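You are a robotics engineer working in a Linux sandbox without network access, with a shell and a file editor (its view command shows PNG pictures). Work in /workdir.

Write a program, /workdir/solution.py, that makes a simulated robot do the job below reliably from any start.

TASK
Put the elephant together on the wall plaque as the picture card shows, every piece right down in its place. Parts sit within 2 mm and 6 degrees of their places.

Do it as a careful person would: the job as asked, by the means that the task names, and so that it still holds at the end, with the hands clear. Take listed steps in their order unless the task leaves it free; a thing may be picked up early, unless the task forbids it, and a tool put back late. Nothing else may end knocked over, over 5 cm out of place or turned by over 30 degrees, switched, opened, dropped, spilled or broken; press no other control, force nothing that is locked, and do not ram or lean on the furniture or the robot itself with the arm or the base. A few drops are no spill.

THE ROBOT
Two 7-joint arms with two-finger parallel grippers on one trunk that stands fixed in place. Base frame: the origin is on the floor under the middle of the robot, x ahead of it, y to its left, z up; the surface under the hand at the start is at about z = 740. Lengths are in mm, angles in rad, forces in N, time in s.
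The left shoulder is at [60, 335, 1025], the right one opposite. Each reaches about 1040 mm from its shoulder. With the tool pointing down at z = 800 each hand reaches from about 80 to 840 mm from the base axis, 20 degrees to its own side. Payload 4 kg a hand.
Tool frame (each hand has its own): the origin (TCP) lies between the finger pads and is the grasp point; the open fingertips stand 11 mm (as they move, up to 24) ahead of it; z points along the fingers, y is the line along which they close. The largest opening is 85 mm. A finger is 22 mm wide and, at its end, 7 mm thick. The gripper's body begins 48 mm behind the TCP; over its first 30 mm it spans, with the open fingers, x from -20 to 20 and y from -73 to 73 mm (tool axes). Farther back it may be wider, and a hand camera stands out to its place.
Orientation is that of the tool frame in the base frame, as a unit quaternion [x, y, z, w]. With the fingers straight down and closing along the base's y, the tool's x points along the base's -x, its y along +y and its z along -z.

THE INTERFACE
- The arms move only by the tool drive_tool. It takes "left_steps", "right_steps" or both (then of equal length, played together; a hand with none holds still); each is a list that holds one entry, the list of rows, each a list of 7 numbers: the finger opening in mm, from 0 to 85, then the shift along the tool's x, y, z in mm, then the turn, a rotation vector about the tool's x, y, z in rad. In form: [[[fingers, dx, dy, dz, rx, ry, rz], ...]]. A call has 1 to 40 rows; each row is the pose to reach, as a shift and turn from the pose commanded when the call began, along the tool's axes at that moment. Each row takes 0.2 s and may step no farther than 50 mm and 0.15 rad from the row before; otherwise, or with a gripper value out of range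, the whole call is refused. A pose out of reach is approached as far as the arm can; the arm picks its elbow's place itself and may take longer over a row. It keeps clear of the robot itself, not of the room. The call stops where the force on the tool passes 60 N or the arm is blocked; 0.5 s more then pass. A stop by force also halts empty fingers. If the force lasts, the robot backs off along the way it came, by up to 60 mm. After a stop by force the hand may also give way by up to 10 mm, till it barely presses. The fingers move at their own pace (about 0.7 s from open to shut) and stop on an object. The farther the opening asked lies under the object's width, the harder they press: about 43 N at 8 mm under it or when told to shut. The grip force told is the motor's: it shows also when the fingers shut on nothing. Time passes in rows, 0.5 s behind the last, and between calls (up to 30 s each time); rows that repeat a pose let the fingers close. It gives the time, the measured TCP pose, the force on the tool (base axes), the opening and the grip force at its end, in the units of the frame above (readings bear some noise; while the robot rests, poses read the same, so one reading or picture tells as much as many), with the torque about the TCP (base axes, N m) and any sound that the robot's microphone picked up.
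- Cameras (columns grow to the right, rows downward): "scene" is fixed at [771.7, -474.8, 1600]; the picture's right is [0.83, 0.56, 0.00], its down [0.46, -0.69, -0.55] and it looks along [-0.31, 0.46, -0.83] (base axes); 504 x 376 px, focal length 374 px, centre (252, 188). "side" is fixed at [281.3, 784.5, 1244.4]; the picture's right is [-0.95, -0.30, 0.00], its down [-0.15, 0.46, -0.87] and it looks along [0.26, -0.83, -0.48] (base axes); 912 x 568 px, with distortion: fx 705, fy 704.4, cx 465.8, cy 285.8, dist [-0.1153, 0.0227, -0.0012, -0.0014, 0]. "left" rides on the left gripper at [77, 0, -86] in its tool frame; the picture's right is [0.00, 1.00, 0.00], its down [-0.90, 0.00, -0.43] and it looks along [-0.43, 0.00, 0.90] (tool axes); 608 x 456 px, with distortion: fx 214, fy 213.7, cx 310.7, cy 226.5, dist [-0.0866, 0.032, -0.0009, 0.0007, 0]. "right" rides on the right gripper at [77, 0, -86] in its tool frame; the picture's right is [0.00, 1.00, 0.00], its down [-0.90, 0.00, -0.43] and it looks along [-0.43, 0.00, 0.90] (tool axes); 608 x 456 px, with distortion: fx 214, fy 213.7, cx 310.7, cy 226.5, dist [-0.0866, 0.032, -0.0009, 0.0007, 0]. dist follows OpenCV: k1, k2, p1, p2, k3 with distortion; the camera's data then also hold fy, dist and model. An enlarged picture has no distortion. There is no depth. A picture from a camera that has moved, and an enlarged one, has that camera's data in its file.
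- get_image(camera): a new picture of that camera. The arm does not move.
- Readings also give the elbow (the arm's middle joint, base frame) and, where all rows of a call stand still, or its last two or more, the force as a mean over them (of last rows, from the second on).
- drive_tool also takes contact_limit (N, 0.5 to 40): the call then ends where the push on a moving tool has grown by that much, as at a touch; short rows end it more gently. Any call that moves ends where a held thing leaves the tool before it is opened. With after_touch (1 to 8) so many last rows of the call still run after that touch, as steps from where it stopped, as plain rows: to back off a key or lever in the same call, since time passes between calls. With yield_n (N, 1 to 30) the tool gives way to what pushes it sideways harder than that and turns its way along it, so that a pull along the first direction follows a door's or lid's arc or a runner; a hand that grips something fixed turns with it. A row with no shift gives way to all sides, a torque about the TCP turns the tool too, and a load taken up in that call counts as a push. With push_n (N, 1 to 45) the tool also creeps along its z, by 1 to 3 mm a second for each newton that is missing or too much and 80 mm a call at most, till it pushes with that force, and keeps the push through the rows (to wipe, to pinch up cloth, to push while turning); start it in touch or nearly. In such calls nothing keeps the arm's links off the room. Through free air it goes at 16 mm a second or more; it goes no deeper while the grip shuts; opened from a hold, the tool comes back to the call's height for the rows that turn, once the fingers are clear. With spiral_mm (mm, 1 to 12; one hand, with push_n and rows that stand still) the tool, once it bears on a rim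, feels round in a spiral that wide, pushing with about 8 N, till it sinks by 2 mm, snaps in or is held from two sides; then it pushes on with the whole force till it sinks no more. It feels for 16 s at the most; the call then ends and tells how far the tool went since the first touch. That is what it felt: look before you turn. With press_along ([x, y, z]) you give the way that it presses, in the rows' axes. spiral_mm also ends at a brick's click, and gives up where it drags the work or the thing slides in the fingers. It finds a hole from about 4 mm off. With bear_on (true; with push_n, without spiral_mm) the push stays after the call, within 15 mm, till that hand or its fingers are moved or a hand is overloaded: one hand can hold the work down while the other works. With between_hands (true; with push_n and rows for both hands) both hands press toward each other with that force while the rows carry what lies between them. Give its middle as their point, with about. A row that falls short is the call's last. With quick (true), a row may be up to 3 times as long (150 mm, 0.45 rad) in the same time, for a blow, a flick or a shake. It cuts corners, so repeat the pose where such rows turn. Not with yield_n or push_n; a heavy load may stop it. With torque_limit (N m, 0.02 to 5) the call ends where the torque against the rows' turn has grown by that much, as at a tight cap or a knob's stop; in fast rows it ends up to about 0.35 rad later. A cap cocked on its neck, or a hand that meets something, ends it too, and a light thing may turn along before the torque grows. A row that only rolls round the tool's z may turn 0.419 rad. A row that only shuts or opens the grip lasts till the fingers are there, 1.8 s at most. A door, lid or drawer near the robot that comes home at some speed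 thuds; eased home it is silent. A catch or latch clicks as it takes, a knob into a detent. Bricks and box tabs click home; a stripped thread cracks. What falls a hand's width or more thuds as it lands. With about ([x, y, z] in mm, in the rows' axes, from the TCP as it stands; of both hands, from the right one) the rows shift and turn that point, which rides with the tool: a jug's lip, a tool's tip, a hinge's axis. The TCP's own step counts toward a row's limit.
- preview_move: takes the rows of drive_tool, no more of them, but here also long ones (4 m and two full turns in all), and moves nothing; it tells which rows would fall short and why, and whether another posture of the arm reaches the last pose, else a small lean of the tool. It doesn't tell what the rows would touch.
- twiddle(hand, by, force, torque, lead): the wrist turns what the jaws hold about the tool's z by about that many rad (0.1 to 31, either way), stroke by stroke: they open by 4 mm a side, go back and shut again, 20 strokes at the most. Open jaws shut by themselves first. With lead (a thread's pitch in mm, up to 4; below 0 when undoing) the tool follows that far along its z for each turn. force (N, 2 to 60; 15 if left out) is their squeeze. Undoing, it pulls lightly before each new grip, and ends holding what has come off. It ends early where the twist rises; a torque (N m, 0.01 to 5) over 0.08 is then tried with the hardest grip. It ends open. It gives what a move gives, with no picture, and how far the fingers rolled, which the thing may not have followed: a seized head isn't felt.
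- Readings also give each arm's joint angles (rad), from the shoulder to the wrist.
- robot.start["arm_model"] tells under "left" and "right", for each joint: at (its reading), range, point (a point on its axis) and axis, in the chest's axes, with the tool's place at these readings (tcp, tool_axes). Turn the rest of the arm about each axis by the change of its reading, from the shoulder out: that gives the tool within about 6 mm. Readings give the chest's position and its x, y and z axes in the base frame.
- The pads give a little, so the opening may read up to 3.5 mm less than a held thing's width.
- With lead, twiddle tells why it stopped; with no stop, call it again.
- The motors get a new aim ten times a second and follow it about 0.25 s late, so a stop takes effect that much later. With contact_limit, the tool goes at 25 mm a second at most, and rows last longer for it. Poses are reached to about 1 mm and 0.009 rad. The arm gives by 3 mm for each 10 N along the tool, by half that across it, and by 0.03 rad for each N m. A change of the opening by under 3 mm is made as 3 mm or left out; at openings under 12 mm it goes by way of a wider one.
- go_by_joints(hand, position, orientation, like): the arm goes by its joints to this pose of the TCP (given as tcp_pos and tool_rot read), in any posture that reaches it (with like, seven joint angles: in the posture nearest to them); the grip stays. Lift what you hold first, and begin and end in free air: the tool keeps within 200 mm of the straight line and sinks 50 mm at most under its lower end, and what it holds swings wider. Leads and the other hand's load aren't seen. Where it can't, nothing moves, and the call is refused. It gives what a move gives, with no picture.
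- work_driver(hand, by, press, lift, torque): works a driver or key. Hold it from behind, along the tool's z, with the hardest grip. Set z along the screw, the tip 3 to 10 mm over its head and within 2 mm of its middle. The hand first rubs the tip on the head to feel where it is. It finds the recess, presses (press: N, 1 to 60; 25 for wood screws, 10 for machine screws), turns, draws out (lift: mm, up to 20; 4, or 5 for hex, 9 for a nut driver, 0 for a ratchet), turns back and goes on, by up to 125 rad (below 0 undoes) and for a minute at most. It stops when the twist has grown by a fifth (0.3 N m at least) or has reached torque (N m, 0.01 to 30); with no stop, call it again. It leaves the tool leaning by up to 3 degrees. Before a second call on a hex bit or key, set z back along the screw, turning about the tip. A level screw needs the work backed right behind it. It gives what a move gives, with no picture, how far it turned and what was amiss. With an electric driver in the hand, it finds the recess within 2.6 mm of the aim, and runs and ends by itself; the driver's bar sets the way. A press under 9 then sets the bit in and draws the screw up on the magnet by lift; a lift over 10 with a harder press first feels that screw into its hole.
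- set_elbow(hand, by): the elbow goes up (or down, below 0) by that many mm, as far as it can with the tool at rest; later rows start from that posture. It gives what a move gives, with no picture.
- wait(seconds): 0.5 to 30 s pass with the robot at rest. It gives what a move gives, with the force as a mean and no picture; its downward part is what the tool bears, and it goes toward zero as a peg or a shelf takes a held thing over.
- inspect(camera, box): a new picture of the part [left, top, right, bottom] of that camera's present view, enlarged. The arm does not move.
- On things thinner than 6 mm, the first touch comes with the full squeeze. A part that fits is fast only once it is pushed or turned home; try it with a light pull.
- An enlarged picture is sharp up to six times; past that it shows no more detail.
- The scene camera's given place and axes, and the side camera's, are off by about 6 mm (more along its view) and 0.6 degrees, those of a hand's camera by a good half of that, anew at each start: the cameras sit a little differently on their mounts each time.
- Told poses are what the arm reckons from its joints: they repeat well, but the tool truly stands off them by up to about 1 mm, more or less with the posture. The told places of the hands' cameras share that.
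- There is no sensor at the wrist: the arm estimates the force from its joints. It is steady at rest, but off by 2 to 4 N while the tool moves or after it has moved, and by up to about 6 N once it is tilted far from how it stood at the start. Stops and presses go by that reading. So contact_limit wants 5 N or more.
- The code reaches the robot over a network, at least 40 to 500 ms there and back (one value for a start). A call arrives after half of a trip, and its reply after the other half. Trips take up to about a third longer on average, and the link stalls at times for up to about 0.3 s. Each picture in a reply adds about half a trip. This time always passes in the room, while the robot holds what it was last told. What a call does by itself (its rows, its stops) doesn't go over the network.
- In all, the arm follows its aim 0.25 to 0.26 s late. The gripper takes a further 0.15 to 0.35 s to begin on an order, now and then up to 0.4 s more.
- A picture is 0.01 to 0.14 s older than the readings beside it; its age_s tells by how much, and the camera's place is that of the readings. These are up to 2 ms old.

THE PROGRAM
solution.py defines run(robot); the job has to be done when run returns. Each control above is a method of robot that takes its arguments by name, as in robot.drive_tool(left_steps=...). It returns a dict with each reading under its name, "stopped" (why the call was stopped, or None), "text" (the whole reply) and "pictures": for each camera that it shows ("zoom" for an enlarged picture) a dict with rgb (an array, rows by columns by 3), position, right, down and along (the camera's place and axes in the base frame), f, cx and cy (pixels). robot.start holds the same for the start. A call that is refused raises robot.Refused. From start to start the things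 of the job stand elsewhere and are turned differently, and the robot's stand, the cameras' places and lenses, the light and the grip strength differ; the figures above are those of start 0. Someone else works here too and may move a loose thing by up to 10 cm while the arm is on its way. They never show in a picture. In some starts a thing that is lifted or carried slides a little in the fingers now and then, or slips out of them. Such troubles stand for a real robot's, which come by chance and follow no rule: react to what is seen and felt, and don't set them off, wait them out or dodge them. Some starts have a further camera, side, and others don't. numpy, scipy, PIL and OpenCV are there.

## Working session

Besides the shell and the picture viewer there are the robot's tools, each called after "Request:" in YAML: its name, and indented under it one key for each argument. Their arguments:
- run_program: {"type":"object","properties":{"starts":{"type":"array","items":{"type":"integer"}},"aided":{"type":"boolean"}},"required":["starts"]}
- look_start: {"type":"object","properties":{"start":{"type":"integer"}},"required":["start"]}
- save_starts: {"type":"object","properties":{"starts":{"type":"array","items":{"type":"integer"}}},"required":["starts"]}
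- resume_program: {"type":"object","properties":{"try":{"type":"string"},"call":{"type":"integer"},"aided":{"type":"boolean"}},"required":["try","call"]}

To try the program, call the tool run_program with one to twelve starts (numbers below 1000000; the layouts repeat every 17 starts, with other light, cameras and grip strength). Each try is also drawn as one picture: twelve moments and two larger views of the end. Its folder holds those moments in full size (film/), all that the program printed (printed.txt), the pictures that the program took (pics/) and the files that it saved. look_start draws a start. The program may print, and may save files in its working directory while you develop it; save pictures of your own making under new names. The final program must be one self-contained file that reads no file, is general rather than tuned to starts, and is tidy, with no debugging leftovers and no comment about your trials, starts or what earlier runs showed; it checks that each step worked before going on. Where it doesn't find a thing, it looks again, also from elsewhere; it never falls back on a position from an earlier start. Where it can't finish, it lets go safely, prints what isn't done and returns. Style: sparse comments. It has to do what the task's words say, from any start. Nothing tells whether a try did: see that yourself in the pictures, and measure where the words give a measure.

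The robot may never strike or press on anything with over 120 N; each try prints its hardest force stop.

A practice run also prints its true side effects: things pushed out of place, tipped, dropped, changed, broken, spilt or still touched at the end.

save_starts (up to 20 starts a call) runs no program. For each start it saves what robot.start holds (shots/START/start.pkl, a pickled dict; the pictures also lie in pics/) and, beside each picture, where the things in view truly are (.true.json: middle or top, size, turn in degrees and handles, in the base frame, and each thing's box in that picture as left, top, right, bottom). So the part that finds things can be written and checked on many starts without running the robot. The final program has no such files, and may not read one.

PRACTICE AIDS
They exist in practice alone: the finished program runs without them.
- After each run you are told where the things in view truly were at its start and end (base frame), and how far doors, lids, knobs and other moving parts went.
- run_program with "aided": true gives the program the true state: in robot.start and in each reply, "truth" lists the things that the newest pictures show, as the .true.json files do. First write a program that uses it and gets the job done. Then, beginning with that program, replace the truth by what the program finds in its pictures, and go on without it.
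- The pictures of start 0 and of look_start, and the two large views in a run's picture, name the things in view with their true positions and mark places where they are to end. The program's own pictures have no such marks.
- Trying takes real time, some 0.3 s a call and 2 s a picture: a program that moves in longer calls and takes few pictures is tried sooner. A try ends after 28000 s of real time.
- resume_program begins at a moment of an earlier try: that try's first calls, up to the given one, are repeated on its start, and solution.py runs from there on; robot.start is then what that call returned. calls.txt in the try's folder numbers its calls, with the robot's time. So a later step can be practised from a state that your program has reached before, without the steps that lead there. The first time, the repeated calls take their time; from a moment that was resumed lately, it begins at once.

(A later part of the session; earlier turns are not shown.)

```bash
cd /workdir; head -30 runs/003_start1/printed.txt | cut -c1-900; python3 -c "
import cv2,numpy as np,pickle
out=pickle.load(open('runs/003_start1/exp.pkl','rb'))
print([ (i,o[0]) for i,o in enumerate(out)])
ims=[cv2.resize(o[2]['pictures']['zoom']['rgb'][:,:,::-1],(608,456)) for o in out]
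def sheet(ids,name,c=3):
    l=[ims[i] for i in ids]
    while len(l)%c: l.append(l[0]*0)
    cv2.imwrite(name,np.vstack([np.hstack(l[r*c:r*c+c]) for r in range(len(l)//c)]))
sheet([0,1,2,3,4,5,6,7,18],'v/a.png')
sheet([14,15,16,17,26,27,28,29,30],'v/b.png')
sheet(range(8,14),'v/c.png')
print([t for o in out for t in o[2].get('truth',[]) if 'card' in t['name']][:1])
"
```

```text
{'stopped': None, 'text': 'left hand would fall short: row 1 (row 1: joint 4 at its end (1 is at the shoulder); short by 25.0 mm and 0.0 rad; no clear posture reaches the last pose from here; it does with the tool turned by [0.0, -0.262, 0.0] rad about the base axes)', 'left hand would fall short': 'row 1 (row 1: joint 4 at its end (1 is at the shoulder); short by 25.0 mm and 0.0 rad; no clear posture reaches the last pose from here; it does with the tool turned by [0.0, -0.262, 0.0] rad about the base axes)', 'truth': [{'name': 'body piece', 'centre': [489.0, 318.0, 762.0], 'size': [103.0, 58.0, 28.0], 'yaw': 108.0, 'tilt': 0, 'foot_top_z': [748.0, 775.0]}, {'name': 'head piece', 'centre': [523.0, -143.0, 762.0], 'size': [53.0, 54.0, 28.0], 'yaw': 11.0, 'tilt': 0, 'foot_top_z': [748.0, 775.0]}, {'name': 'trunk piece', 'centre': [499.0, -290.0, 756.0], 'size': [44.0, 69.0, 17.0], 'yaw': 
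{'stopped': None, 'text': 'every row is in reach', 'every row is in reach': '', 'truth': [{'name': 'body piece', 'centre': [489.0, 318.0, 762.0], 'size': [103.0, 58.0, 28.0], 'yaw': 108.0, 'tilt': 0, 'foot_top_z': [748.0, 775.0]}, {'name': 'head piece', 'centre': [523.0, -143.0, 762.0], 'size': [53.0, 54.0, 28.0], 'yaw': 11.0, 'tilt': 0, 'foot_top_z': [748.0, 775.0]}, {'name': 'trunk piece', 'centre': [499.0, -290.0, 756.0], 'size': [44.0, 69.0, 17.0], 'yaw': -80.0, 'tilt': 0, 'foot_top_z': [748.0, 765.0]}, {'name': 'front leg piece', 'centre': [610.0, 336.0, 756.0], 'size': [26.0, 48.0, 17.0], 'yaw': -10.0, 'tilt': 0, 'foot_top_z': [748.0, 765.0]}, {'name': 'hind leg piece', 'centre': [658.0, -164.0, 756.0], 'size': [42.0, 52.0, 17.0], 'yaw': -148.0, 'tilt': 0, 'foot_top_z': [748.0, 765.0]}, {'name': 'tail piece', 'centre': [667.0, 259.0, 756.0], 'size': [29.0, 61.0, 17.0], 'yaw': -2.0,
right to [ 400. -330. 1000.] 0.0 0.0 err [-0.8  0.  -0.2] [ 0.002 -0.006  0.   ] [-1.009, 0.403, -1.349, 1.855, 0.422, 1.216, 2.669] 85.3 [-0.4, -0.4, -0.5] None []
left to [588.6  40.  890.6] 0 0 err [ 0.1  0.2 -0.3] [0. 0. 0.] [0.208, 0.923, -0.682, 1.089, 0.55, 1.297, 2.313] 85.3 [0.6, 1.3, 1.5] None []
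left to [589.   39.  890.6] 0.8 0 err [ 0.  -0.7  0.5] [-0.0008  0.0018 -0.0026] [0.279, 0.887, -0.506, 1.084, 0.405, 1.265, 1.599] 85.3 [1.6, 1.8, 1.7] None []
left to [590.   38.6 890.6] 1.6 0 err [-0.2  0.1 -0.5] [0.0028 0.     0.0047] [0.358, 0.857, -0.321, 1.086, 0.258, 1.237, 0.878] 85.3 [0.7, 0.6, 1.2] None []
left to [591.1  39.  890.6] 2.4 0 err [ 0.1 -0.   0.3] [-0.0033 -0.003   0.0006] [0.435, 0.834, -0.138, 1.094, 0.108, 1.216, 0.176] 85.3 [0.8, 2.2, 1.4] None []
left to [591.4  40.  890.6] 3.14 0 err [0.4 0.1 0. ] [ 0.      0.002  -0.0024] [0.511, 0.831, 0.035, 1.089, -0.028, 1.223, -0.476] 85.3 [1.5, 1.4, 1.1] None []
left to [535.   40.1 889.2] 3.14 0.45 err [-0.4  0.7 -0.2] [ 0.0004 -0.0022 -0.0004] [0.908, 0.553, 0.302, 1.791, 0.255, 0.476, -0.881] 85.3 [0.1, 1.2, 0.4] None []
left to [591.   41.  890.6] 3.9 0 err [ 0.4 -0.8 -0.6] [ 0.0011  0.0026 -0.0004] [0.611, 0.836, 0.248, 1.096, -0.195, 1.236, -1.133] 85.3 [-0.2, 2.0, 0.9] None []
left to [590.   41.4 890.6] 4.7 0 err [-0.3  0.2  0.8] [-0.0028  0.     -0.0032] [0.695, 0.841, 0.429, 1.121, -0.337, 1.244, -1.841] 85.3 [1.1, 1.1, 0.7] None []
left to [512.6 -30.  824.2] 3.14 0.45 err [ 0.   0.4 -0.6] [ 0.003  -0.0022  0.0048] [1.052, 0.733, 0.325, 1.721, 0.281, 0.428, -1.084] 85.3 [0.5, 0.5, 2.0] None []
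left to [577.6 -30.  824.2] 3.14 0.45 err [ 0.5 -0.3  0.2] [ 0.0009  0.0041 -0.0039] [0.894, 0.798, 0.244, 1.541, 0.257, 0.503, -0.953] 85.3 [0.1, 1.5, 1.4] None []
left to [512.6  40.  824.2] 3.14 0.45 err [ 0.  -0.  -0.1] [-0.0009 -0.0022  0.0039] [0.977, 0.658, 0.349, 1.904, 0.305, 0.283, -1.018] 85.3 [0.8, 2.8, 0.2] None []
left to [577.6  40.  824.2] 3.14 0.45 err [-0.5 -0.6 -0.4] [ 0.0024 -0.0002 -0.0015] [0.806, 0.724, 0.248, 1.721, 0.286, 0.367, -0.897] 85.3 [1.0, 1.6, 0.9] None []
left to [512.6 110.  824.2] 3.14 0.45 err [-0.5  0.6  0.1] [-0.0039 -0.0022 -0.0009] [0.85, 0.595, 0.351, 2.056, 0.332, 0.147, -0.913] 85.3 [-0.4, 0.7, 0.8] None []
left to [577.6 110.  824.2] 3.14 0.45 err [ 0.5 -0.1 -0.3] [ 0.0024 -0.0002 -0.0015] [0.672, 0.665, 0.225, 1.855, 0.319, 0.257, -0.812] 85.3 [0.7, 2.2, 0.6] None []
left to [448.6 318.  841.2] 3.14 0.45 err [-1.1 -0.9  0.2] [-0.0013 -0.0041  0.0059] [0.229, 0.37, 0.23, 2.447, 0.536, -0.134, -0.585] 85.3 [0.9, 1.9, 0.9] None []
left to [569.6 336.  841.2] 3.14 0.45 err [ 0.3 -0.2 -1. ] [-0.0015  0.0041 -0.0024] [-0.141, 0.541, -0.166, 2.054, 0.602, 0.134, -0.562] 85.3 [-0.2, 0.7, 1.3] None []
left to [626.6 259.  841.2] 3.14 0.45 err [ 0.6 -0.4  0.2] [ 0.0004  0.0041 -0.002 ] [0.056, 0.63, -0.152, 1.843, 0.593, 0.279, -0.696] 85.3 [-0.6, 0.7, 0.2] None []
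left to [703.6 300.  841.2] 3.14 0.45 err [-0.4  1.  -0.2] [ 0.0011 -0.0002  0.0043] [-0.113, 0.761, -0.278, 1.585, 0.55, 0.419, -0.511] 85.3 [0.7, 1.6, 1.0] None []
left to [ 400.  330. 1000.] 1.5 0 err [-0.9  0.5 -0.5] [-0.0002 -0.0057 -0.007 ] [-1.021, 0.436, -1.395, 1.857, 0.459, 1.234, 1.133] 85.3 [1.2, 0.2, 0.8] None []
right to [588.6  40.  890.6] 0 0 err [-0.3 -0.6 -1.9] [-0.004  0.008  0.   ] [0.342, 1.072, -0.838, 0.838, 0.714, 1.461, 2.21] 85.3 [0.0, 0.5, -0.2] None []
right to [589.   41.  890.6] -0.8 0 err [0.5 0.5 0.6] [-0.0018  0.0008  0.0007] [0.377, 1.04, -0.717, 0.834, 0.611, 1.431, 1.452] 85.3 [-0.7, -0.2, -0.8] None []
right to [590.   41.4 890.6] -1.6 0 err [ 0.1 -0.3 -0.2] [ 0.0056 -0.0057 -0.0047] [0.415, 1.0, -0.559, 0.855, 0.471, 1.379, 0.703] 85.3 [-0.4, -0.2, -0.2] None []
right to [591.1  41.  890.6] -2.4 0 err [0.3 0.1 0.4] [0.0016 0.007  0.0012] [0.456, 0.991, -0.435, 0.829, 0.363, 1.382, -0.033] 85.3 [0.5, 0.1, 0.3] None []
right to [591.4  40.  890.6] -3.14 0 err [-0.1 -0.5 -0.3] [-0.002  -0.      0.0044] [0.508, 0.965, -0.278, 0.845, 0.232, 1.356, -0.712] 85.3 [-0.9, 0.2, 0.0] None []
right to [535.   39.9 889.2] -3.14 0.45 err [-0.1  0.5 -0.1] [ 0.0009 -0.0022 -0.0055] [0.813, 0.651, -0.017, 1.576, 0.552, 0.679, -1.222] 85.3 [-0.1, 0.0, -0.1] None []
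right to [591.   39.  890.6] -3.9 0 err [-0.   0.2 -0.7] [-0.0007 -0.0019  0.0022] [0.579, 0.948, -0.073, 0.855, 0.063, 1.34, -1.393] 85.3 [-0.2, -0.5, 0.3] None []
right to [590.   38.6 890.6] -4.7 0 err [-0.2  0.3  0.3] [-0.0014 -0.0014  0.0003] [0.632, 0.937, 0.068, 0.867, -0.054, 1.337, -2.138] 85.3 [-1.2, -1.4, -0.2] None []
[(0, 'plaque'), (1, 'plaque'), (2, 'plaque'), (3, 'plaque'), (4, 'plaque'), (5, 'plaque'), (6, 'plaque'), (7, 'plaque'), (8, 'pocket'), (9, 'pocket'), (10, 'pocket'), (11, 'pocket'), (12, 'pocket'), (13, 'pocket'), (14, 'body piece'), (15, 'front leg piece'), (16, 'tail piece'), (17, 'ear piece'), (18, 'plaque'), (19, 'plaque'), (20, 'plaque'), (21, 'plaque'), (22, 'plaque'), (23, 'plaque'), (24, 'plaque'), (25, 'plaque'), (26, 'head piece'), (27, 'trunk piece'), (28, 'hind leg piece'), (29, 'saddle cloth piece'), (30, 'mirror boss')]
[{'name': 'picture card', 'centre': [922.0, 34.0, 873.0], 'size': [420.0, 193.0, 265.0], 'yaw': -91.0, 'tilt': 0, 'foot_top_z': [740.0, 1005.0]}]
```

View /workdir/v/a.png

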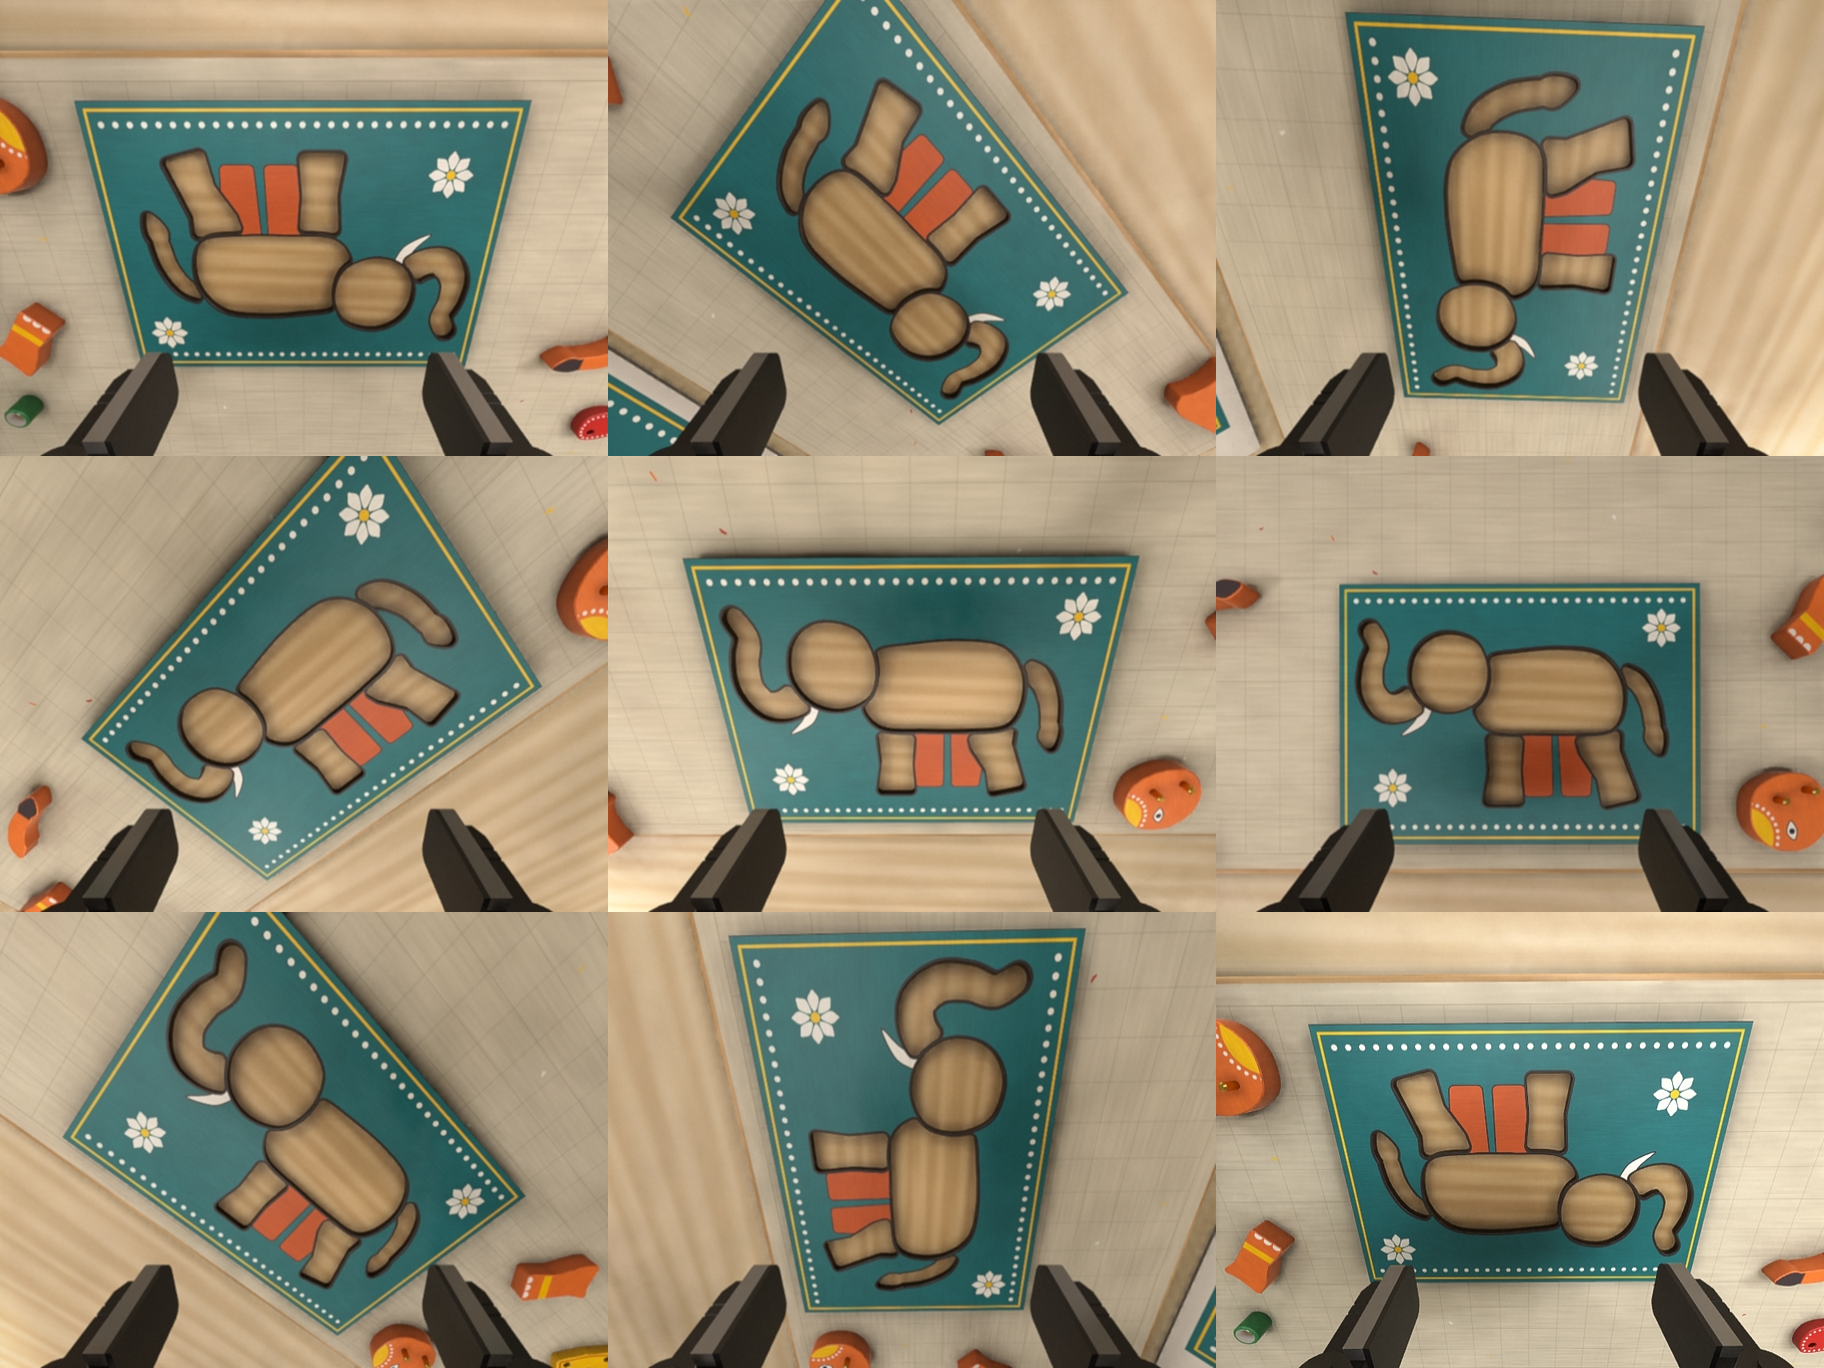

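View /workdir/v/b.png

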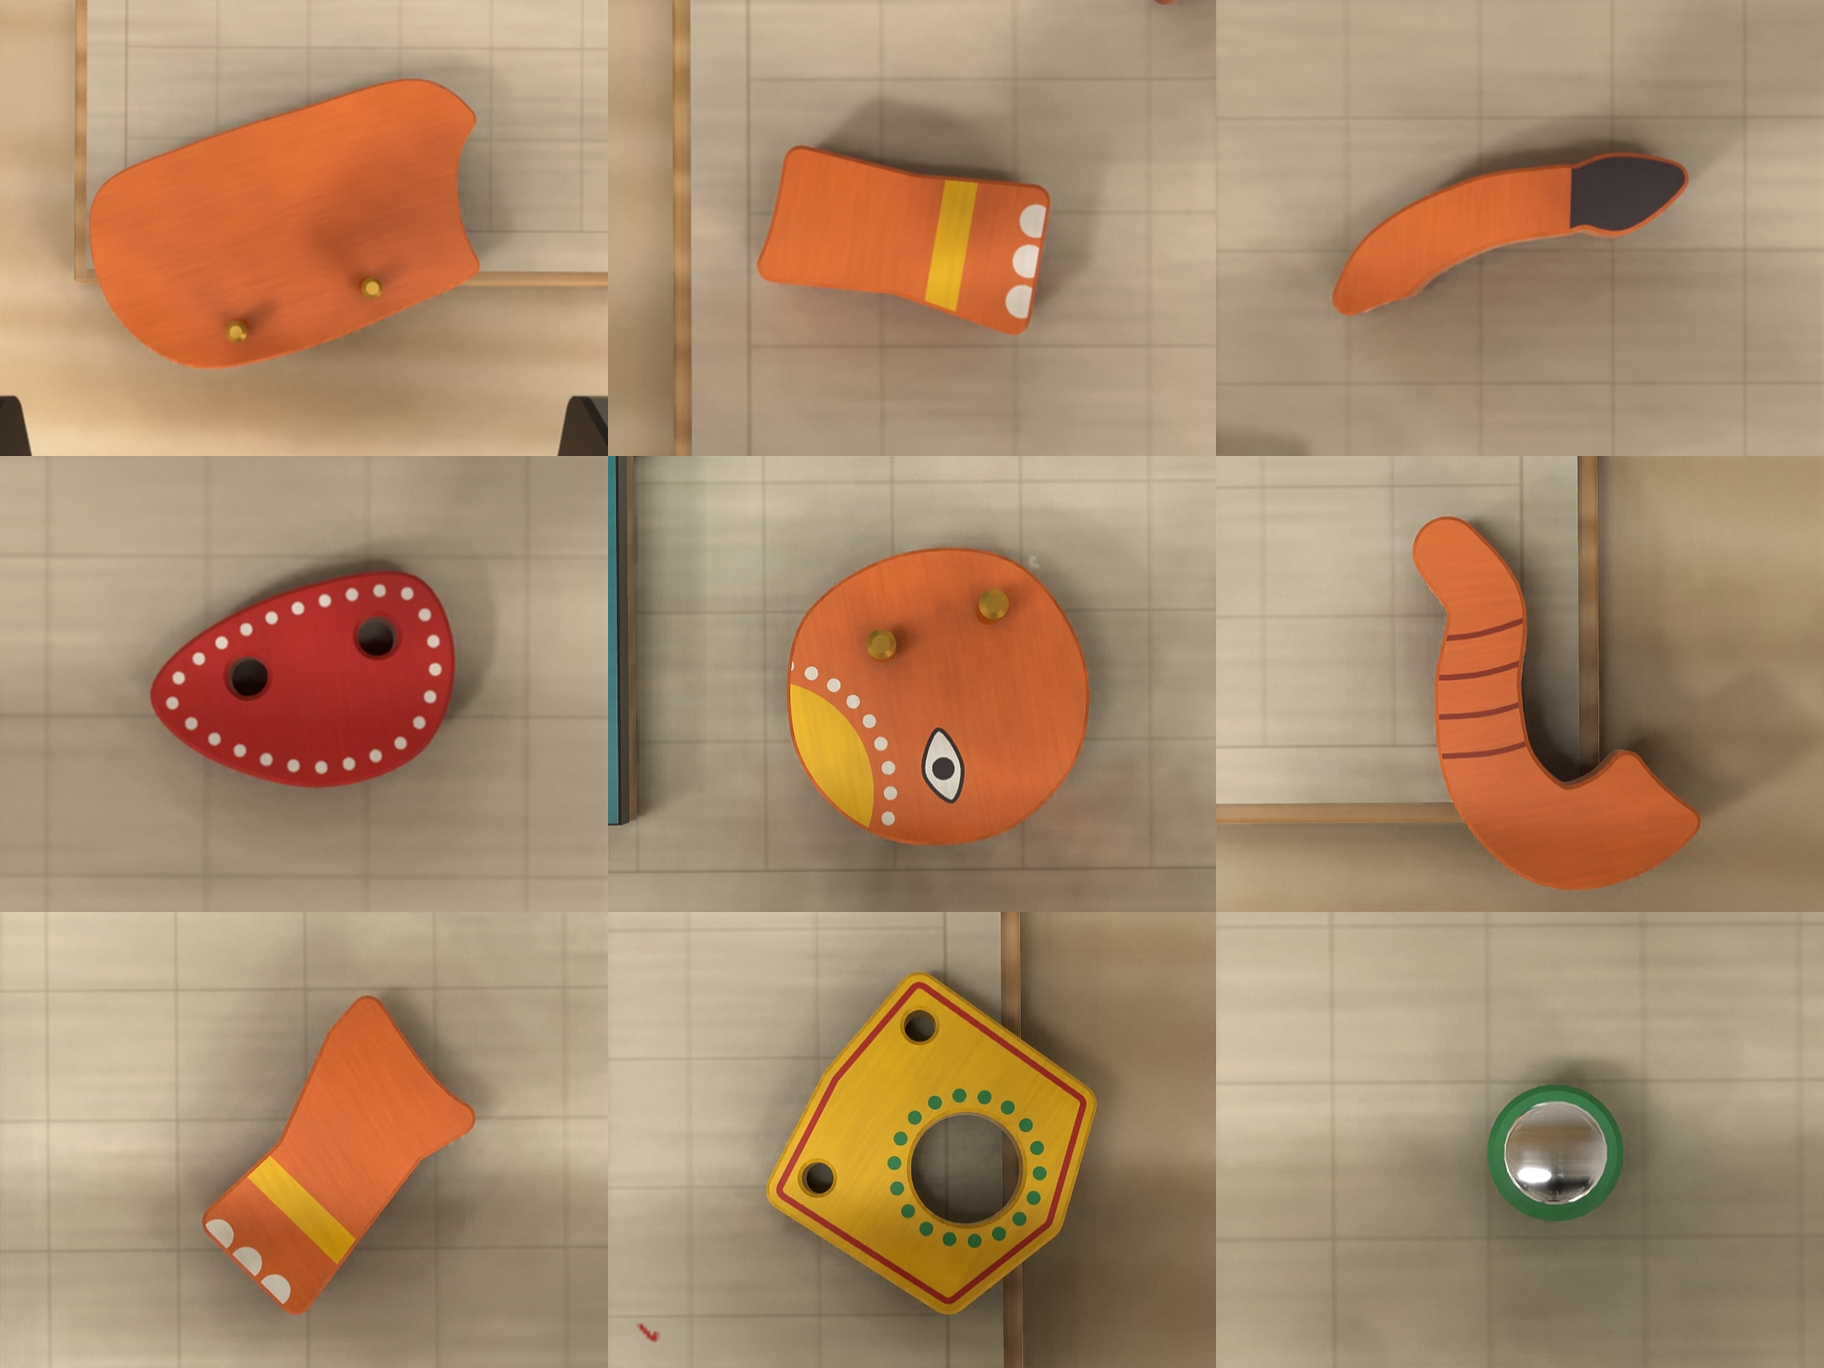

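View /workdir/v/c.png

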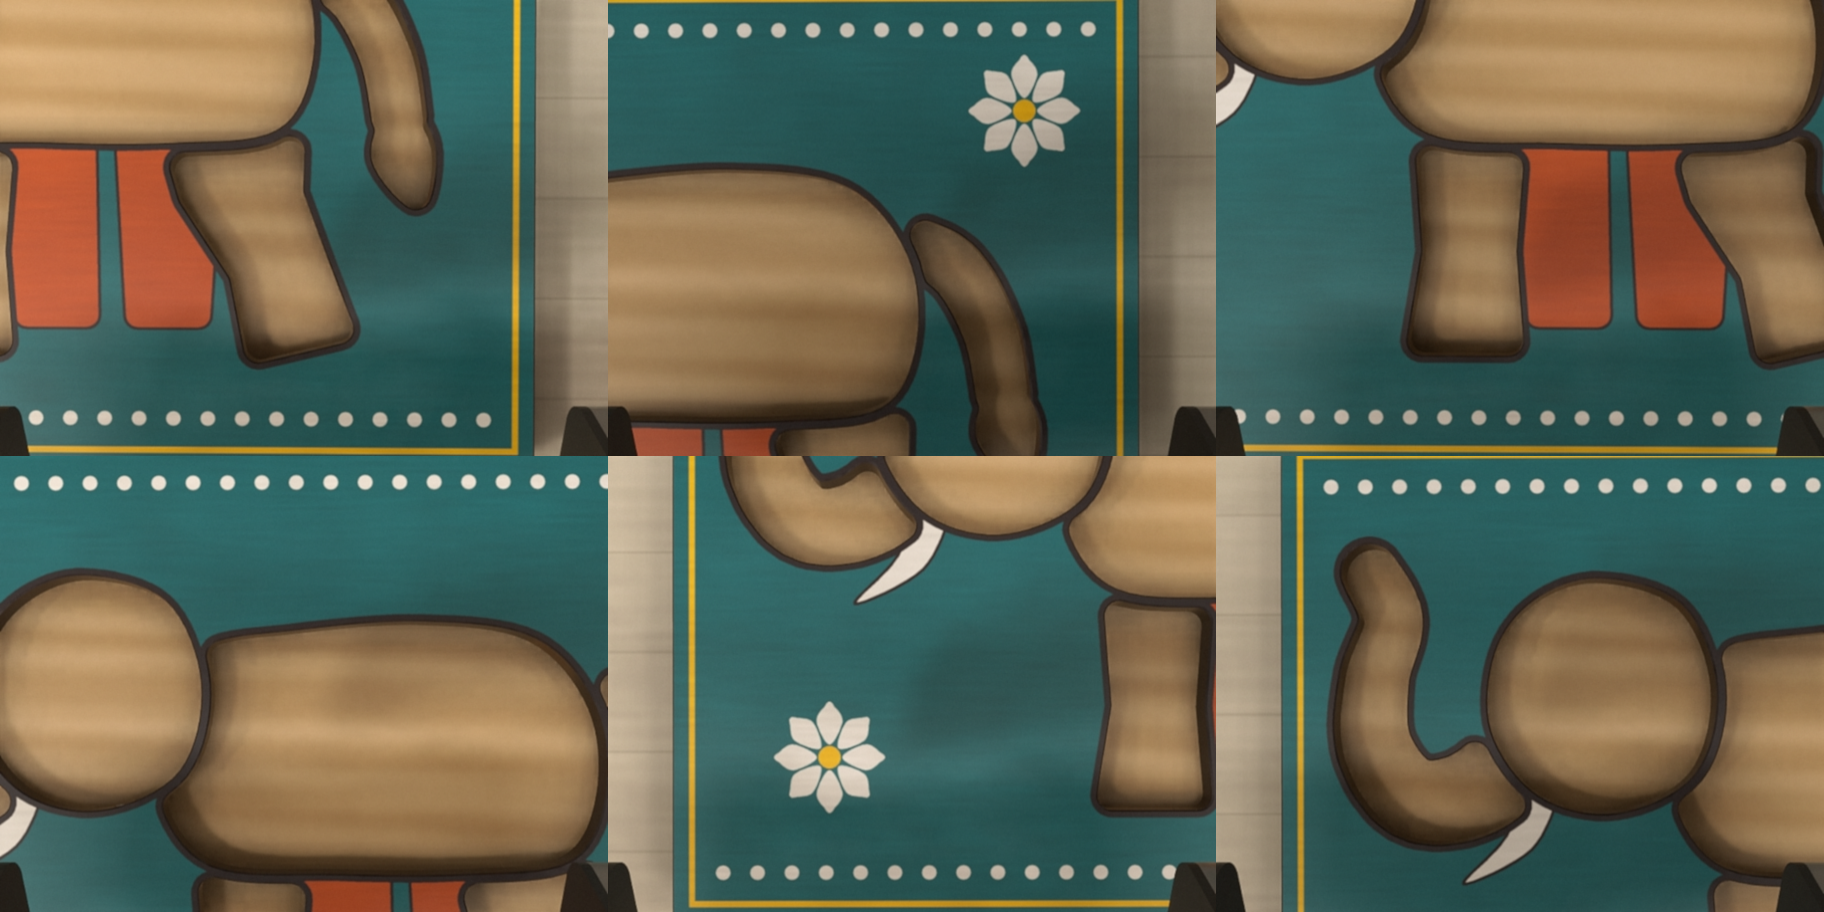

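```bash
cd /workdir; cat > cal0.py <<'EOF'
import cv2,numpy as np,pickle
from scipy.spatial.transform import Rotation as Rot
from scipy.optimize import least_squares
np.set_printoptions(suppress=True,precision=3,linewidth=160)
out=pickle.load(open('runs/003_start1/exp.pkl','rb'))
def H(R,t):
    T=np.eye(4);T[:3,:3]=R;T[:3,3]=t;return T
def V(v): return H(Rot.from_rotvec(v[3:]).as_matrix(),v[:3])
def camT(p): 
    R=np.array([p['right'],p['down'],p['along']]).T
    u,_,vt=np.linalg.svd(R); return H(u@vt,p['position'])
def proj(p,T,X):
    Y=X@T[:3,:3].T+T[:3,3]; return Y[:,:2]/Y[:,2:]*p['f']+[p['cx'],p['cy']]
def dots(p):
    im=p['rgb'].astype(np.float32)
    r=im[:,:,0]
    teal=((im[:,:,1]-r)>15).astype(np.uint8)
    n,lab,st,cen=cv2.connectedComponentsWithStats(1-teal)
    res=[]
    for i in range(1,n):
        x,y,w,h,a=st[i]
        if 6<a<500 and x>3 and y>3 and x+w<r.shape[1]-3 and y+h<r.shape[0]-3 and a>0.55*w*h:
            pt=r[y-2:y+h+2,x-2:x+w+2]
            if pt.max()<120 or im[int(cen[i][1]),int(cen[i][0]),2]<100: continue
            m=cv2.dilate((lab[y-2:y+h+2,x-2:x+w+2]==i).astype(np.uint8),np.ones((3,3)))
            wv=np.clip((pt-np.median(pt[m==0]))/(pt.max()-np.median(pt[m==0]))-0.2,0,0.6)*m
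            yy,xx=np.mgrid[y-2:y+h+2,x-2:x+w+2]
            res.append([(wv*xx).sum()/wv.sum(),(wv*yy).sum()/wv.sum()])
    return np.array(res)
P0=H(Rot.from_euler('z',-np.pi/2).as_matrix(),[590,40,760])
G=np.array([[x,y,0] for y in(-78,78) for x in np.arange(-112,113,8)],float)
obs=[]
for i,o in enumerate(out):
    if o[0] not in('plaque',): continue
    p=o[2]['pictures']['zoom']; d=dots(p); C=camT(p)
    T=np.linalg.inv(C)@P0
    q=proj(p,T,G)
    best=max(((np.exp(-(np.linalg.norm(q[:,None]+[a,b]-d[None],axis=2).min(1)/3)**2).sum(),a,b) for a in range(-14,15) for b in range(-14,15)))
    D=np.linalg.norm(q[:,None]+best[1:]-d[None],axis=2); ok=D.min(1)<4.5
    X,u=G[ok],d[D.argmin(1)][ok]
    s=least_squares(lambda v:(proj(p,T@V(v),X)-u).ravel(),np.zeros(6),loss='soft_l1',f_scale=0.3)
    W=C@T@V(s.x)
    print(i,o[1],len(d),ok.sum(),best[1:],'rms',np.sqrt(np.mean(s.fun**2)).round(3),W[:3,3],Rot.from_matrix(W[:3,:3]@P0[:3,:3].T).as_rotvec()*1000)
    obs.append((o[1],p,C,X,u,i))
def res(v,off=0):
    r=[]
    for k,(h,p,C,X,u,i) in enumerate(obs):
        X=X*[1,v[0],1]
        r.append((proj(p,np.linalg.inv(C)@P0@V(v[1+6*k:7+6*k]),X)+off-u).ravel())
    return np.concatenate(r)
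for off in (0,-0.5):
    s=least_squares(res,np.r_[1,np.zeros(6*len(obs))],args=(off,),x_scale='jac'); print('off',off,'row y',78*s.x[0],np.sqrt(np.mean(s.fun**2)))
    rel=[np.linalg.inv(o[2])@P0@V(s.x[1+6*k:7+6*k]) for k,o in enumerate(obs)]
    for hand in('left','right'):
        ks=[k for k,o in enumerate(obs) if o[0]==hand]
        def r2(v):
            r=[]
            for k in ks:
                E=np.linalg.inv(P0@V(v[6:12]))@obs[k][2]@V(v[:6])@rel[k]
                r.append(np.r_[E[:3,3],Rot.from_matrix(E[:3,:3]).as_rotvec()*100])
            return np.concatenate(r+[v[:3]*0.02])
        t=least_squares(r2,np.zeros(12)); print(hand,'cam',t.x[:3],np.degrees(t.x[3:6]),'plaque',t.x[6:9],np.degrees(t.x[9:])); print(t.fun[:-3].reshape(-1,6))
EOF
python3 cal0.py
```

```text
0 left 53 24 (7, 2) rms 0.015 [586.663  45.542 766.733] [ 2.165 -7.576  2.005]
1 left 59 54 (5, 7) rms 0.343 [590.034  44.393 766.394] [ 1.853 12.955  2.429]
2 left 57 54 (-3, 10) rms 0.36 [592.014  44.979 766.387] [1.899 1.705 2.032]
3 left 53 36 (-13, 7) rms 0.271 [592.36   47.017 766.679] [ -5.234 -10.261  -0.387]
4 left 50 21 (-11, 2) rms 0.033 [593.477  48.982 762.253] [-3.778 63.511  2.036]
5 left 50 22 (6, -4) rms 1.038 [593.239  31.044 764.556] [72.596 67.804 36.16 ]
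6 left 54 53 (7, 8) rms 0.346 [590.16   34.114 766.516] [ -2.697 -13.812   2.309]
7 left 57 55 (-2, 12) rms 0.364 [588.586  33.452 766.42 ] [-2.623 -3.189  2.028]
18 right 46 45 (6, 3) rms 0.285 [591.959  44.217 760.913] [-4.162 14.03   6.499]
19 right 61 53 (7, 3) rms 0.371 [594.813  42.171 761.075] [-4.702 13.259  6.354]
20 right 60 57 (7, 3) rms 0.375 [594.86   38.381 760.85 ] [-3.679  3.424  6.541]
21 right 50 50 (7, 2) rms 0.294 [592.239  35.812 760.931] [  1.777 -10.283   6.837]
22 right 60 53 (7, 2) rms 0.352 [588.726  35.052 760.946] [  4.057 -15.922   7.395]
23 right 49 49 (6, 1) rms 0.534 [588.571  35.476 759.417] [  1.342 -23.185   8.766]
24 right 51 51 (7, 2) rms 0.372 [585.897  37.015 760.947] [  4.435 -15.741   6.973]
25 right 45 45 (6, 1) rms 0.36 [585.939  40.779 760.806] [ 2.724 -7.062  6.359]
off 0 row y 77.3495852080513 0.19050498183747477
left cam [-11.553  17.586 -23.068] [ 1.832  3.562 -7.734] plaque [-1.353  0.045 34.038] [-0.893 -0.259  8.75 ]
[[ -3.629  -4.702  -5.549   4.662   0.585  -0.225]
 [ -1.337  -1.638  -0.913  -1.165  -2.011  -0.246]
 [ -1.516   2.433  -0.636   1.55   -3.298  -0.247]
 [ -4.752   4.2    -0.759   4.152  -2.322  -0.308]
 [ -8.204   4.479   0.207   5.919  -0.068  -0.209]
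 [  8.228  -3.513   9.131 -21.529   0.669   1.652]
 [  5.523   1.178  -0.748   4.501   2.572  -0.236]
 [  5.686  -2.436  -0.734   1.91    3.872  -0.18 ]]
right cam [-5.022 -2.115  0.789] [-0.166  0.099  0.381] plaque [0.265 0.362 0.527] [ 0.057 -0.032  0.093]
[[ 0.016  0.033 -0.101 -0.122  0.066 -0.028]
 [-0.019  0.018  0.071 -0.046 -0.049 -0.006]
 [ 0.008  0.013  0.063  0.049 -0.022 -0.029]
 [-0.04   0.094 -0.033  0.036 -0.114 -0.025]
 [ 0.166 -0.107 -0.109  0.115  0.023  0.028]
 [-0.262 -0.037  0.161 -0.117 -0.021  0.008]
 [ 0.089 -0.121 -0.102  0.066  0.085  0.025]
 [ 0.041  0.108  0.049  0.02   0.033  0.025]]
off -0.5 row y 77.32906714442692 0.18382313285702243
left cam [-12.187  16.246 -21.606] [ 1.74   3.641 -7.933] plaque [-1.342  0.094 32.142] [-1.071 -0.27   8.974]
[[ -3.68   -4.761  -4.03    3.479   0.546  -0.238]
 [ -1.299  -1.743  -0.585  -0.711  -1.881  -0.229]
 [ -1.472   2.403  -0.296   1.831  -3.095  -0.235]
 [ -4.697   4.23   -0.397   4.223  -2.184  -0.263]
 [ -8.176   4.486  -1.651   3.312  -0.039  -0.227]
 [  8.276  -3.249   7.774 -19.034   0.559   1.567]
 [  5.441   1.154  -0.412   4.665   2.437  -0.213]
 [  5.609  -2.519  -0.403   2.235   3.657  -0.163]]
right cam [-5.295 -2.295  0.952] [-0.123  0.092  0.351] plaque [0.27  0.364 0.459] [ 0.066 -0.028  0.133]
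[[ 0.003  0.017 -0.105 -0.09   0.01  -0.026]
 [-0.016  0.004  0.075 -0.01  -0.042 -0.002]
 [ 0.014  0.01   0.071  0.043 -0.003 -0.025]
 [-0.035  0.09  -0.027  0.06  -0.061 -0.018]
 [ 0.166 -0.098 -0.106  0.049  0.044  0.032]
 [-0.234 -0.029  0.126 -0.071 -0.014 -0.011]
 [ 0.074 -0.107 -0.1    0.007  0.054  0.031]
 [ 0.029  0.114  0.065  0.011  0.012  0.018]]
```

```bash
cd /workdir; cat > cal1.py <<'EOF'
exec(open('cal0.py').read().split('G=np.array')[0])
G=np.array([[x,y,0] for y in(-77,77) for x in np.arange(-112,113,8)],float)
MOUNT={'left':np.r_[4.5,-3,6,0,0,0],'right':np.r_[-5.3,-2.3,0.95,np.radians([-.12,.09,.35])]}
def collect(ids):
  obs=[]
  for i in ids:
    o=out[i]
    p=o[2]['pictures']['zoom']; d=dots(p); C=camT(p)
    T=np.linalg.inv(C@V(MOUNT[o[1]]))@P0
    q=proj(p,T,G)
    best=max(((np.exp(-(np.linalg.norm(q[:,None]+[a,b]-d[None],axis=2).min(1)/4)**2).sum(),a,b) for a in range(-RNG,RNG+1) for b in range(-RNG,RNG+1)))
    q=q+best[1:]
    for it in range(3):
        D=np.linalg.norm(q[:,None]-d[None],axis=2); ok=D.min(1)<5
        X,u=G[ok],d[D.argmin(1)][ok]
        s=least_squares(lambda v:np.r_[(proj(p,T@V(v),X)-0.5-u).ravel(),v[:3]*.01,v[3:]*10],np.zeros(6),loss='soft_l1',f_scale=0.3)
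        q=proj(p,T@V(s.x),G)
    print(i,o[1],len(d),ok.sum(),best[1:],'rms',np.sqrt(np.mean(s.fun**2)).round(3))
    obs.append((o[1],p,C,X,u,i,T@V(s.x)))
  return obs
for RNG,ids in((14,[1,2,6,7]+list(range(18,26))),(3,list(range(8))+list(range(18,26)))):
  obs=collect(ids)
  def res(v,off=0):
    r=[]
    for k,(h,p,C,X,u,i,T) in enumerate(obs):
        X=X*[1,v[0],1]
        r.append((proj(p,T@V(v[1+6*k:7+6*k]),X)+off-u).ravel())
    return np.concatenate(r)
  for off in (0,-0.5):
    s=least_squares(res,np.r_[1,np.zeros(6*len(obs))],args=(off,),x_scale='jac'); print('off',off,'row y',77*s.x[0],np.sqrt(np.mean(s.fun**2)))
    rel=[o[6]@V(s.x[1+6*k:7+6*k]) for k,o in enumerate(obs)]
    for hand in('left','right'):
        ks=[k for k,o in enumerate(obs) if o[0]==hand]
        def r2(v):
            r=[]
            for k in ks:
                E=np.linalg.inv(P0@V(v[6:12]))@obs[k][2]@V(v[:6])@rel[k]
                r.append(np.r_[E[:3,3],Rot.from_matrix(E[:3,:3]).as_rotvec()*100])
            return np.concatenate(r+[v[:3]*0.02,[v[8]*(RNG>5)]])
        t=least_squares(r2,np.zeros(12)); print(hand,'cam',t.x[:3],np.degrees(t.x[3:6]),'plaque',t.x[6:9],np.degrees(t.x[9:])); 
        if off and RNG<5: print(t.fun[:-4].reshape(-1,6))
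        MOUNT[hand]=t.x[:6]
pickle.dump((MOUNT,{o[5]:r for o,r in zip(obs,rel)}),open('cal1.pkl','wb'))
EOF
python3 cal1.py
```

```text
1 left 59 54 (12, 4) rms 0.175
2 left 57 55 (4, 7) rms 0.231
6 left 54 54 (5, -3) rms 0.167
7 left 57 57 (5, -2) rms 0.242
18 right 46 45 (-1, 0) rms 0.084
19 right 61 53 (0, 0) rms 0.177
20 right 60 57 (0, 0) rms 0.232
21 right 50 50 (0, -1) rms 0.147
22 right 60 53 (0, -1) rms 0.097
23 right 49 49 (0, -1) rms 0.141
24 right 51 51 (-1, -1) rms 0.174
25 right 45 45 (-1, -1) rms 0.221
off 0 row y 77.3510546175624 0.07535909706871198
left cam [42.354  6.041 11.486] [ -0.185 -13.712  28.168] plaque [-2.455  2.397 -0.002] [  0.016  -0.067 -31.219]
right cam [-5.018 -2.297  1.203] [-0.168  0.098  0.383] plaque [0.268 0.382 0.071] [ 0.057 -0.032  0.091]
off -0.5 row y 77.3284641537189 0.052130970521627726
left cam [42.409  5.816 11.592] [ -0.156 -13.787  28.296] plaque [-2.45   2.406 -0.002] [  0.015  -0.067 -31.346]
right cam [-5.29  -2.451  1.316] [-0.124  0.091  0.353] plaque [0.272 0.381 0.062] [ 0.065 -0.028  0.132]
0 left 53 3 (3, -3) rms 1.063
1 left 59 3 (-1, 0) rms 1.074
2 left 57 2 (3, -2) rms 0.026
3 left 53 3 (-1, 2) rms 1.088
4 left 50 3 (3, -3) rms 1.063
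5 left 50 3 (-3, 3) rms 1.243
6 left 54 3 (3, -1) rms 1.086
7 left 57 3 (-3, 2) rms 1.266
18 right 46 45 (-1, 0) rms 0.084
19 right 61 53 (0, 0) rms 0.177
20 right 60 57 (0, 0) rms 0.232
21 right 50 50 (0, -1) rms 0.147
22 right 60 53 (0, -1) rms 0.097
23 right 49 49 (0, -1) rms 0.141
24 right 51 51 (-1, -1) rms 0.174
25 right 45 45 (-1, -1) rms 0.221
off 0 row y 77.31884606354448 0.07372744115839501
left cam [-93.007  85.752 103.925] [ -25.134   61.775 -128.79 ] plaque [ 0.345  0.705 11.116] [ 12.163  11.517 169.585]
right cam [-5.016 -2.073  0.827] [-0.157  0.099  0.375] plaque [0.266 0.363 0.543] [ 0.055 -0.03   0.099]
off -0.5 row y 77.31433965304288 0.051945182325760154
left cam [-95.547  83.149 102.569] [ -25.339   60.671 -126.914] plaque [ 0.36   0.6   11.937] [ 12.556  10.716 167.596]
[[ -9.103   1.278   9.88  -54.006  24.529  -7.143]
 [  3.365   5.825 -10.411 -14.043  48.095   8.421]
 [-11.341   9.986 -44.656  18.681   7.307   8.311]
 [ 16.561 -11.454  16.803  61.029  -1.486 -30.623]
 [ 10.595   1.205   6.721  24.426   0.869 -10.634]
 [  7.681  11.728  26.889 -17.643  -5.586  -5.443]
 [ -7.325  -3.612  -3.349  -7.227 -17.16   10.847]
 [-10.434 -14.956  -1.877 -11.217 -56.568  26.266]]
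right cam [-5.292 -2.274  0.97 ] [-0.119  0.091  0.348] plaque [0.27  0.364 0.467] [ 0.064 -0.028  0.136]
[[ 0.001  0.012 -0.109 -0.073  0.004 -0.026]
 [-0.013 -0.001  0.073  0.004 -0.035 -0.001]
 [ 0.018  0.01   0.075  0.044  0.015 -0.026]
 [-0.029  0.096 -0.028  0.045 -0.052 -0.019]
 [ 0.166 -0.094 -0.11   0.038  0.046  0.031]
 [-0.234 -0.031  0.133 -0.071 -0.014 -0.011]
 [ 0.069 -0.104 -0.102 -0.002  0.044  0.031]
 [ 0.023  0.112  0.069  0.016 -0.008  0.019]]
```

```bash
cd /workdir; sed -i 's/for y in(-77,77) for x in np.arange(-112,113,8)/for y in(-78,78) for x in np.linspace(-113,113,29)/; s/77\*s.x/78*s.x/; s/np.r_\[4.5,-3,6,0,0,0\]/np.r_[0,0,4,0,0,0]/; s/(14,\[1,2,6,7\]/(8,[1,2,6,7]/' cal1.py; python3 cal1.py
```

```text
1 left 59 55 (-3, 0) rms 0.055
2 left 57 57 (-3, -1) rms 0.051
6 left 54 54 (-2, 1) rms 0.05
7 left 57 57 (-2, 2) rms 0.051
18 right 46 45 (-1, 1) rms 0.041
19 right 61 53 (0, 1) rms 0.06
20 right 60 57 (0, 0) rms 0.053
21 right 50 50 (0, 0) rms 0.054
22 right 60 53 (0, 0) rms 0.044
23 right 49 49 (-1, -1) rms 0.05
24 right 51 51 (0, -1) rms 0.061
25 right 45 45 (-1, 0) rms 0.048
off 0 row y 78.04245724531815 0.07554636197747945
left cam [ 5.45  -1.504  5.787] [-0.227 -1.161  2.07 ] plaque [0.797 0.158 0.003] [ 0.023 -0.025 -2.26 ]
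right cam [-5.063 -2.12  -0.84 ] [-0.168  0.098  0.383] plaque [0.266 0.387 0.064] [ 0.057 -0.032  0.091]
off -0.5 row y 78.01927023096236 0.05227470075884242
left cam [ 5.421 -1.734  5.894] [-0.202 -1.245  2.202] plaque [0.797 0.159 0.003] [ 0.023 -0.025 -2.396]
right cam [-5.337 -2.275 -0.725] [-0.124  0.091  0.353] plaque [0.271 0.387 0.055] [ 0.065 -0.028  0.132]
0 left 53 37 (3, -1) rms 1.28
1 left 59 42 (3, 3) rms 1.066
2 left 57 41 (-3, 3) rms 1.567
3 left 53 43 (-3, 3) rms 1.387
4 left 50 33 (-3, 0) rms 1.259
5 left 50 29 (-3, -1) rms 1.546
6 left 54 40 (-3, -3) rms 0.936
7 left 57 40 (-2, -3) rms 1.48
18 right 46 45 (-1, 0) rms 0.041
19 right 61 53 (0, 0) rms 0.06
20 right 60 57 (0, 0) rms 0.053
21 right 50 50 (0, -1) rms 0.054
22 right 60 53 (0, -1) rms 0.044
23 right 49 49 (0, -1) rms 0.05
24 right 51 51 (0, -1) rms 0.06
25 right 45 45 (-1, -1) rms 0.048
off 0 row y 77.99223826198686 0.8505369641738829
left cam [12.879  2.786  3.681] [ 0.311 -4.046 10.196] plaque [-2.956  0.487  2.498] [ 0.69  -0.729 -9.226]
right cam [-5.056 -1.889 -1.153] [-0.152  0.098  0.372] plaque [0.265 0.371 0.501] [ 0.053 -0.03   0.102]
off -0.5 row y 77.98629646469685 0.8473240818449532
left cam [12.687  2.551  3.797] [ 0.354 -4.073 10.219] plaque [-2.957  0.495  2.421] [ 0.69  -0.724 -9.242]
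[[ 0.752 -0.288  2.172 -3.771  7.926  1.411]
 [-1.503  0.464 -4.637  3.389  4.616 -0.745]
 [ 1.409 -1.653  2.665  6.376 -0.49  -2.559]
 [ 0.687  0.932  5.278  4.351 -4.289 -0.444]
 [-1.419  0.221  0.144  0.067 -5.797  1.595]
 [-1.683 -0.531  1.165  0.87  -0.547  2.252]
 [ 0.932 -0.044 -4.997 -6.147 -2.307 -0.711]
 [ 0.826  0.898 -1.79  -5.135  0.889 -0.799]]
right cam [-5.335 -2.09  -1.007] [-0.113  0.091  0.345] plaque [0.27  0.372 0.425] [ 0.063 -0.027  0.14 ]
[[-0.011  0.007 -0.089 -0.051 -0.003 -0.026]
 [-0.007 -0.017  0.074  0.021 -0.026  0.   ]
 [ 0.023 -0.     0.092  0.046  0.038 -0.026]
 [-0.021  0.106 -0.023  0.026 -0.041 -0.02 ]
 [ 0.161 -0.088 -0.103  0.023  0.048  0.03 ]
 [-0.231 -0.013  0.062 -0.073 -0.014 -0.011]
 [ 0.065 -0.101 -0.092 -0.014  0.032  0.032]
 [ 0.022  0.105  0.079  0.022 -0.033  0.019]]
```

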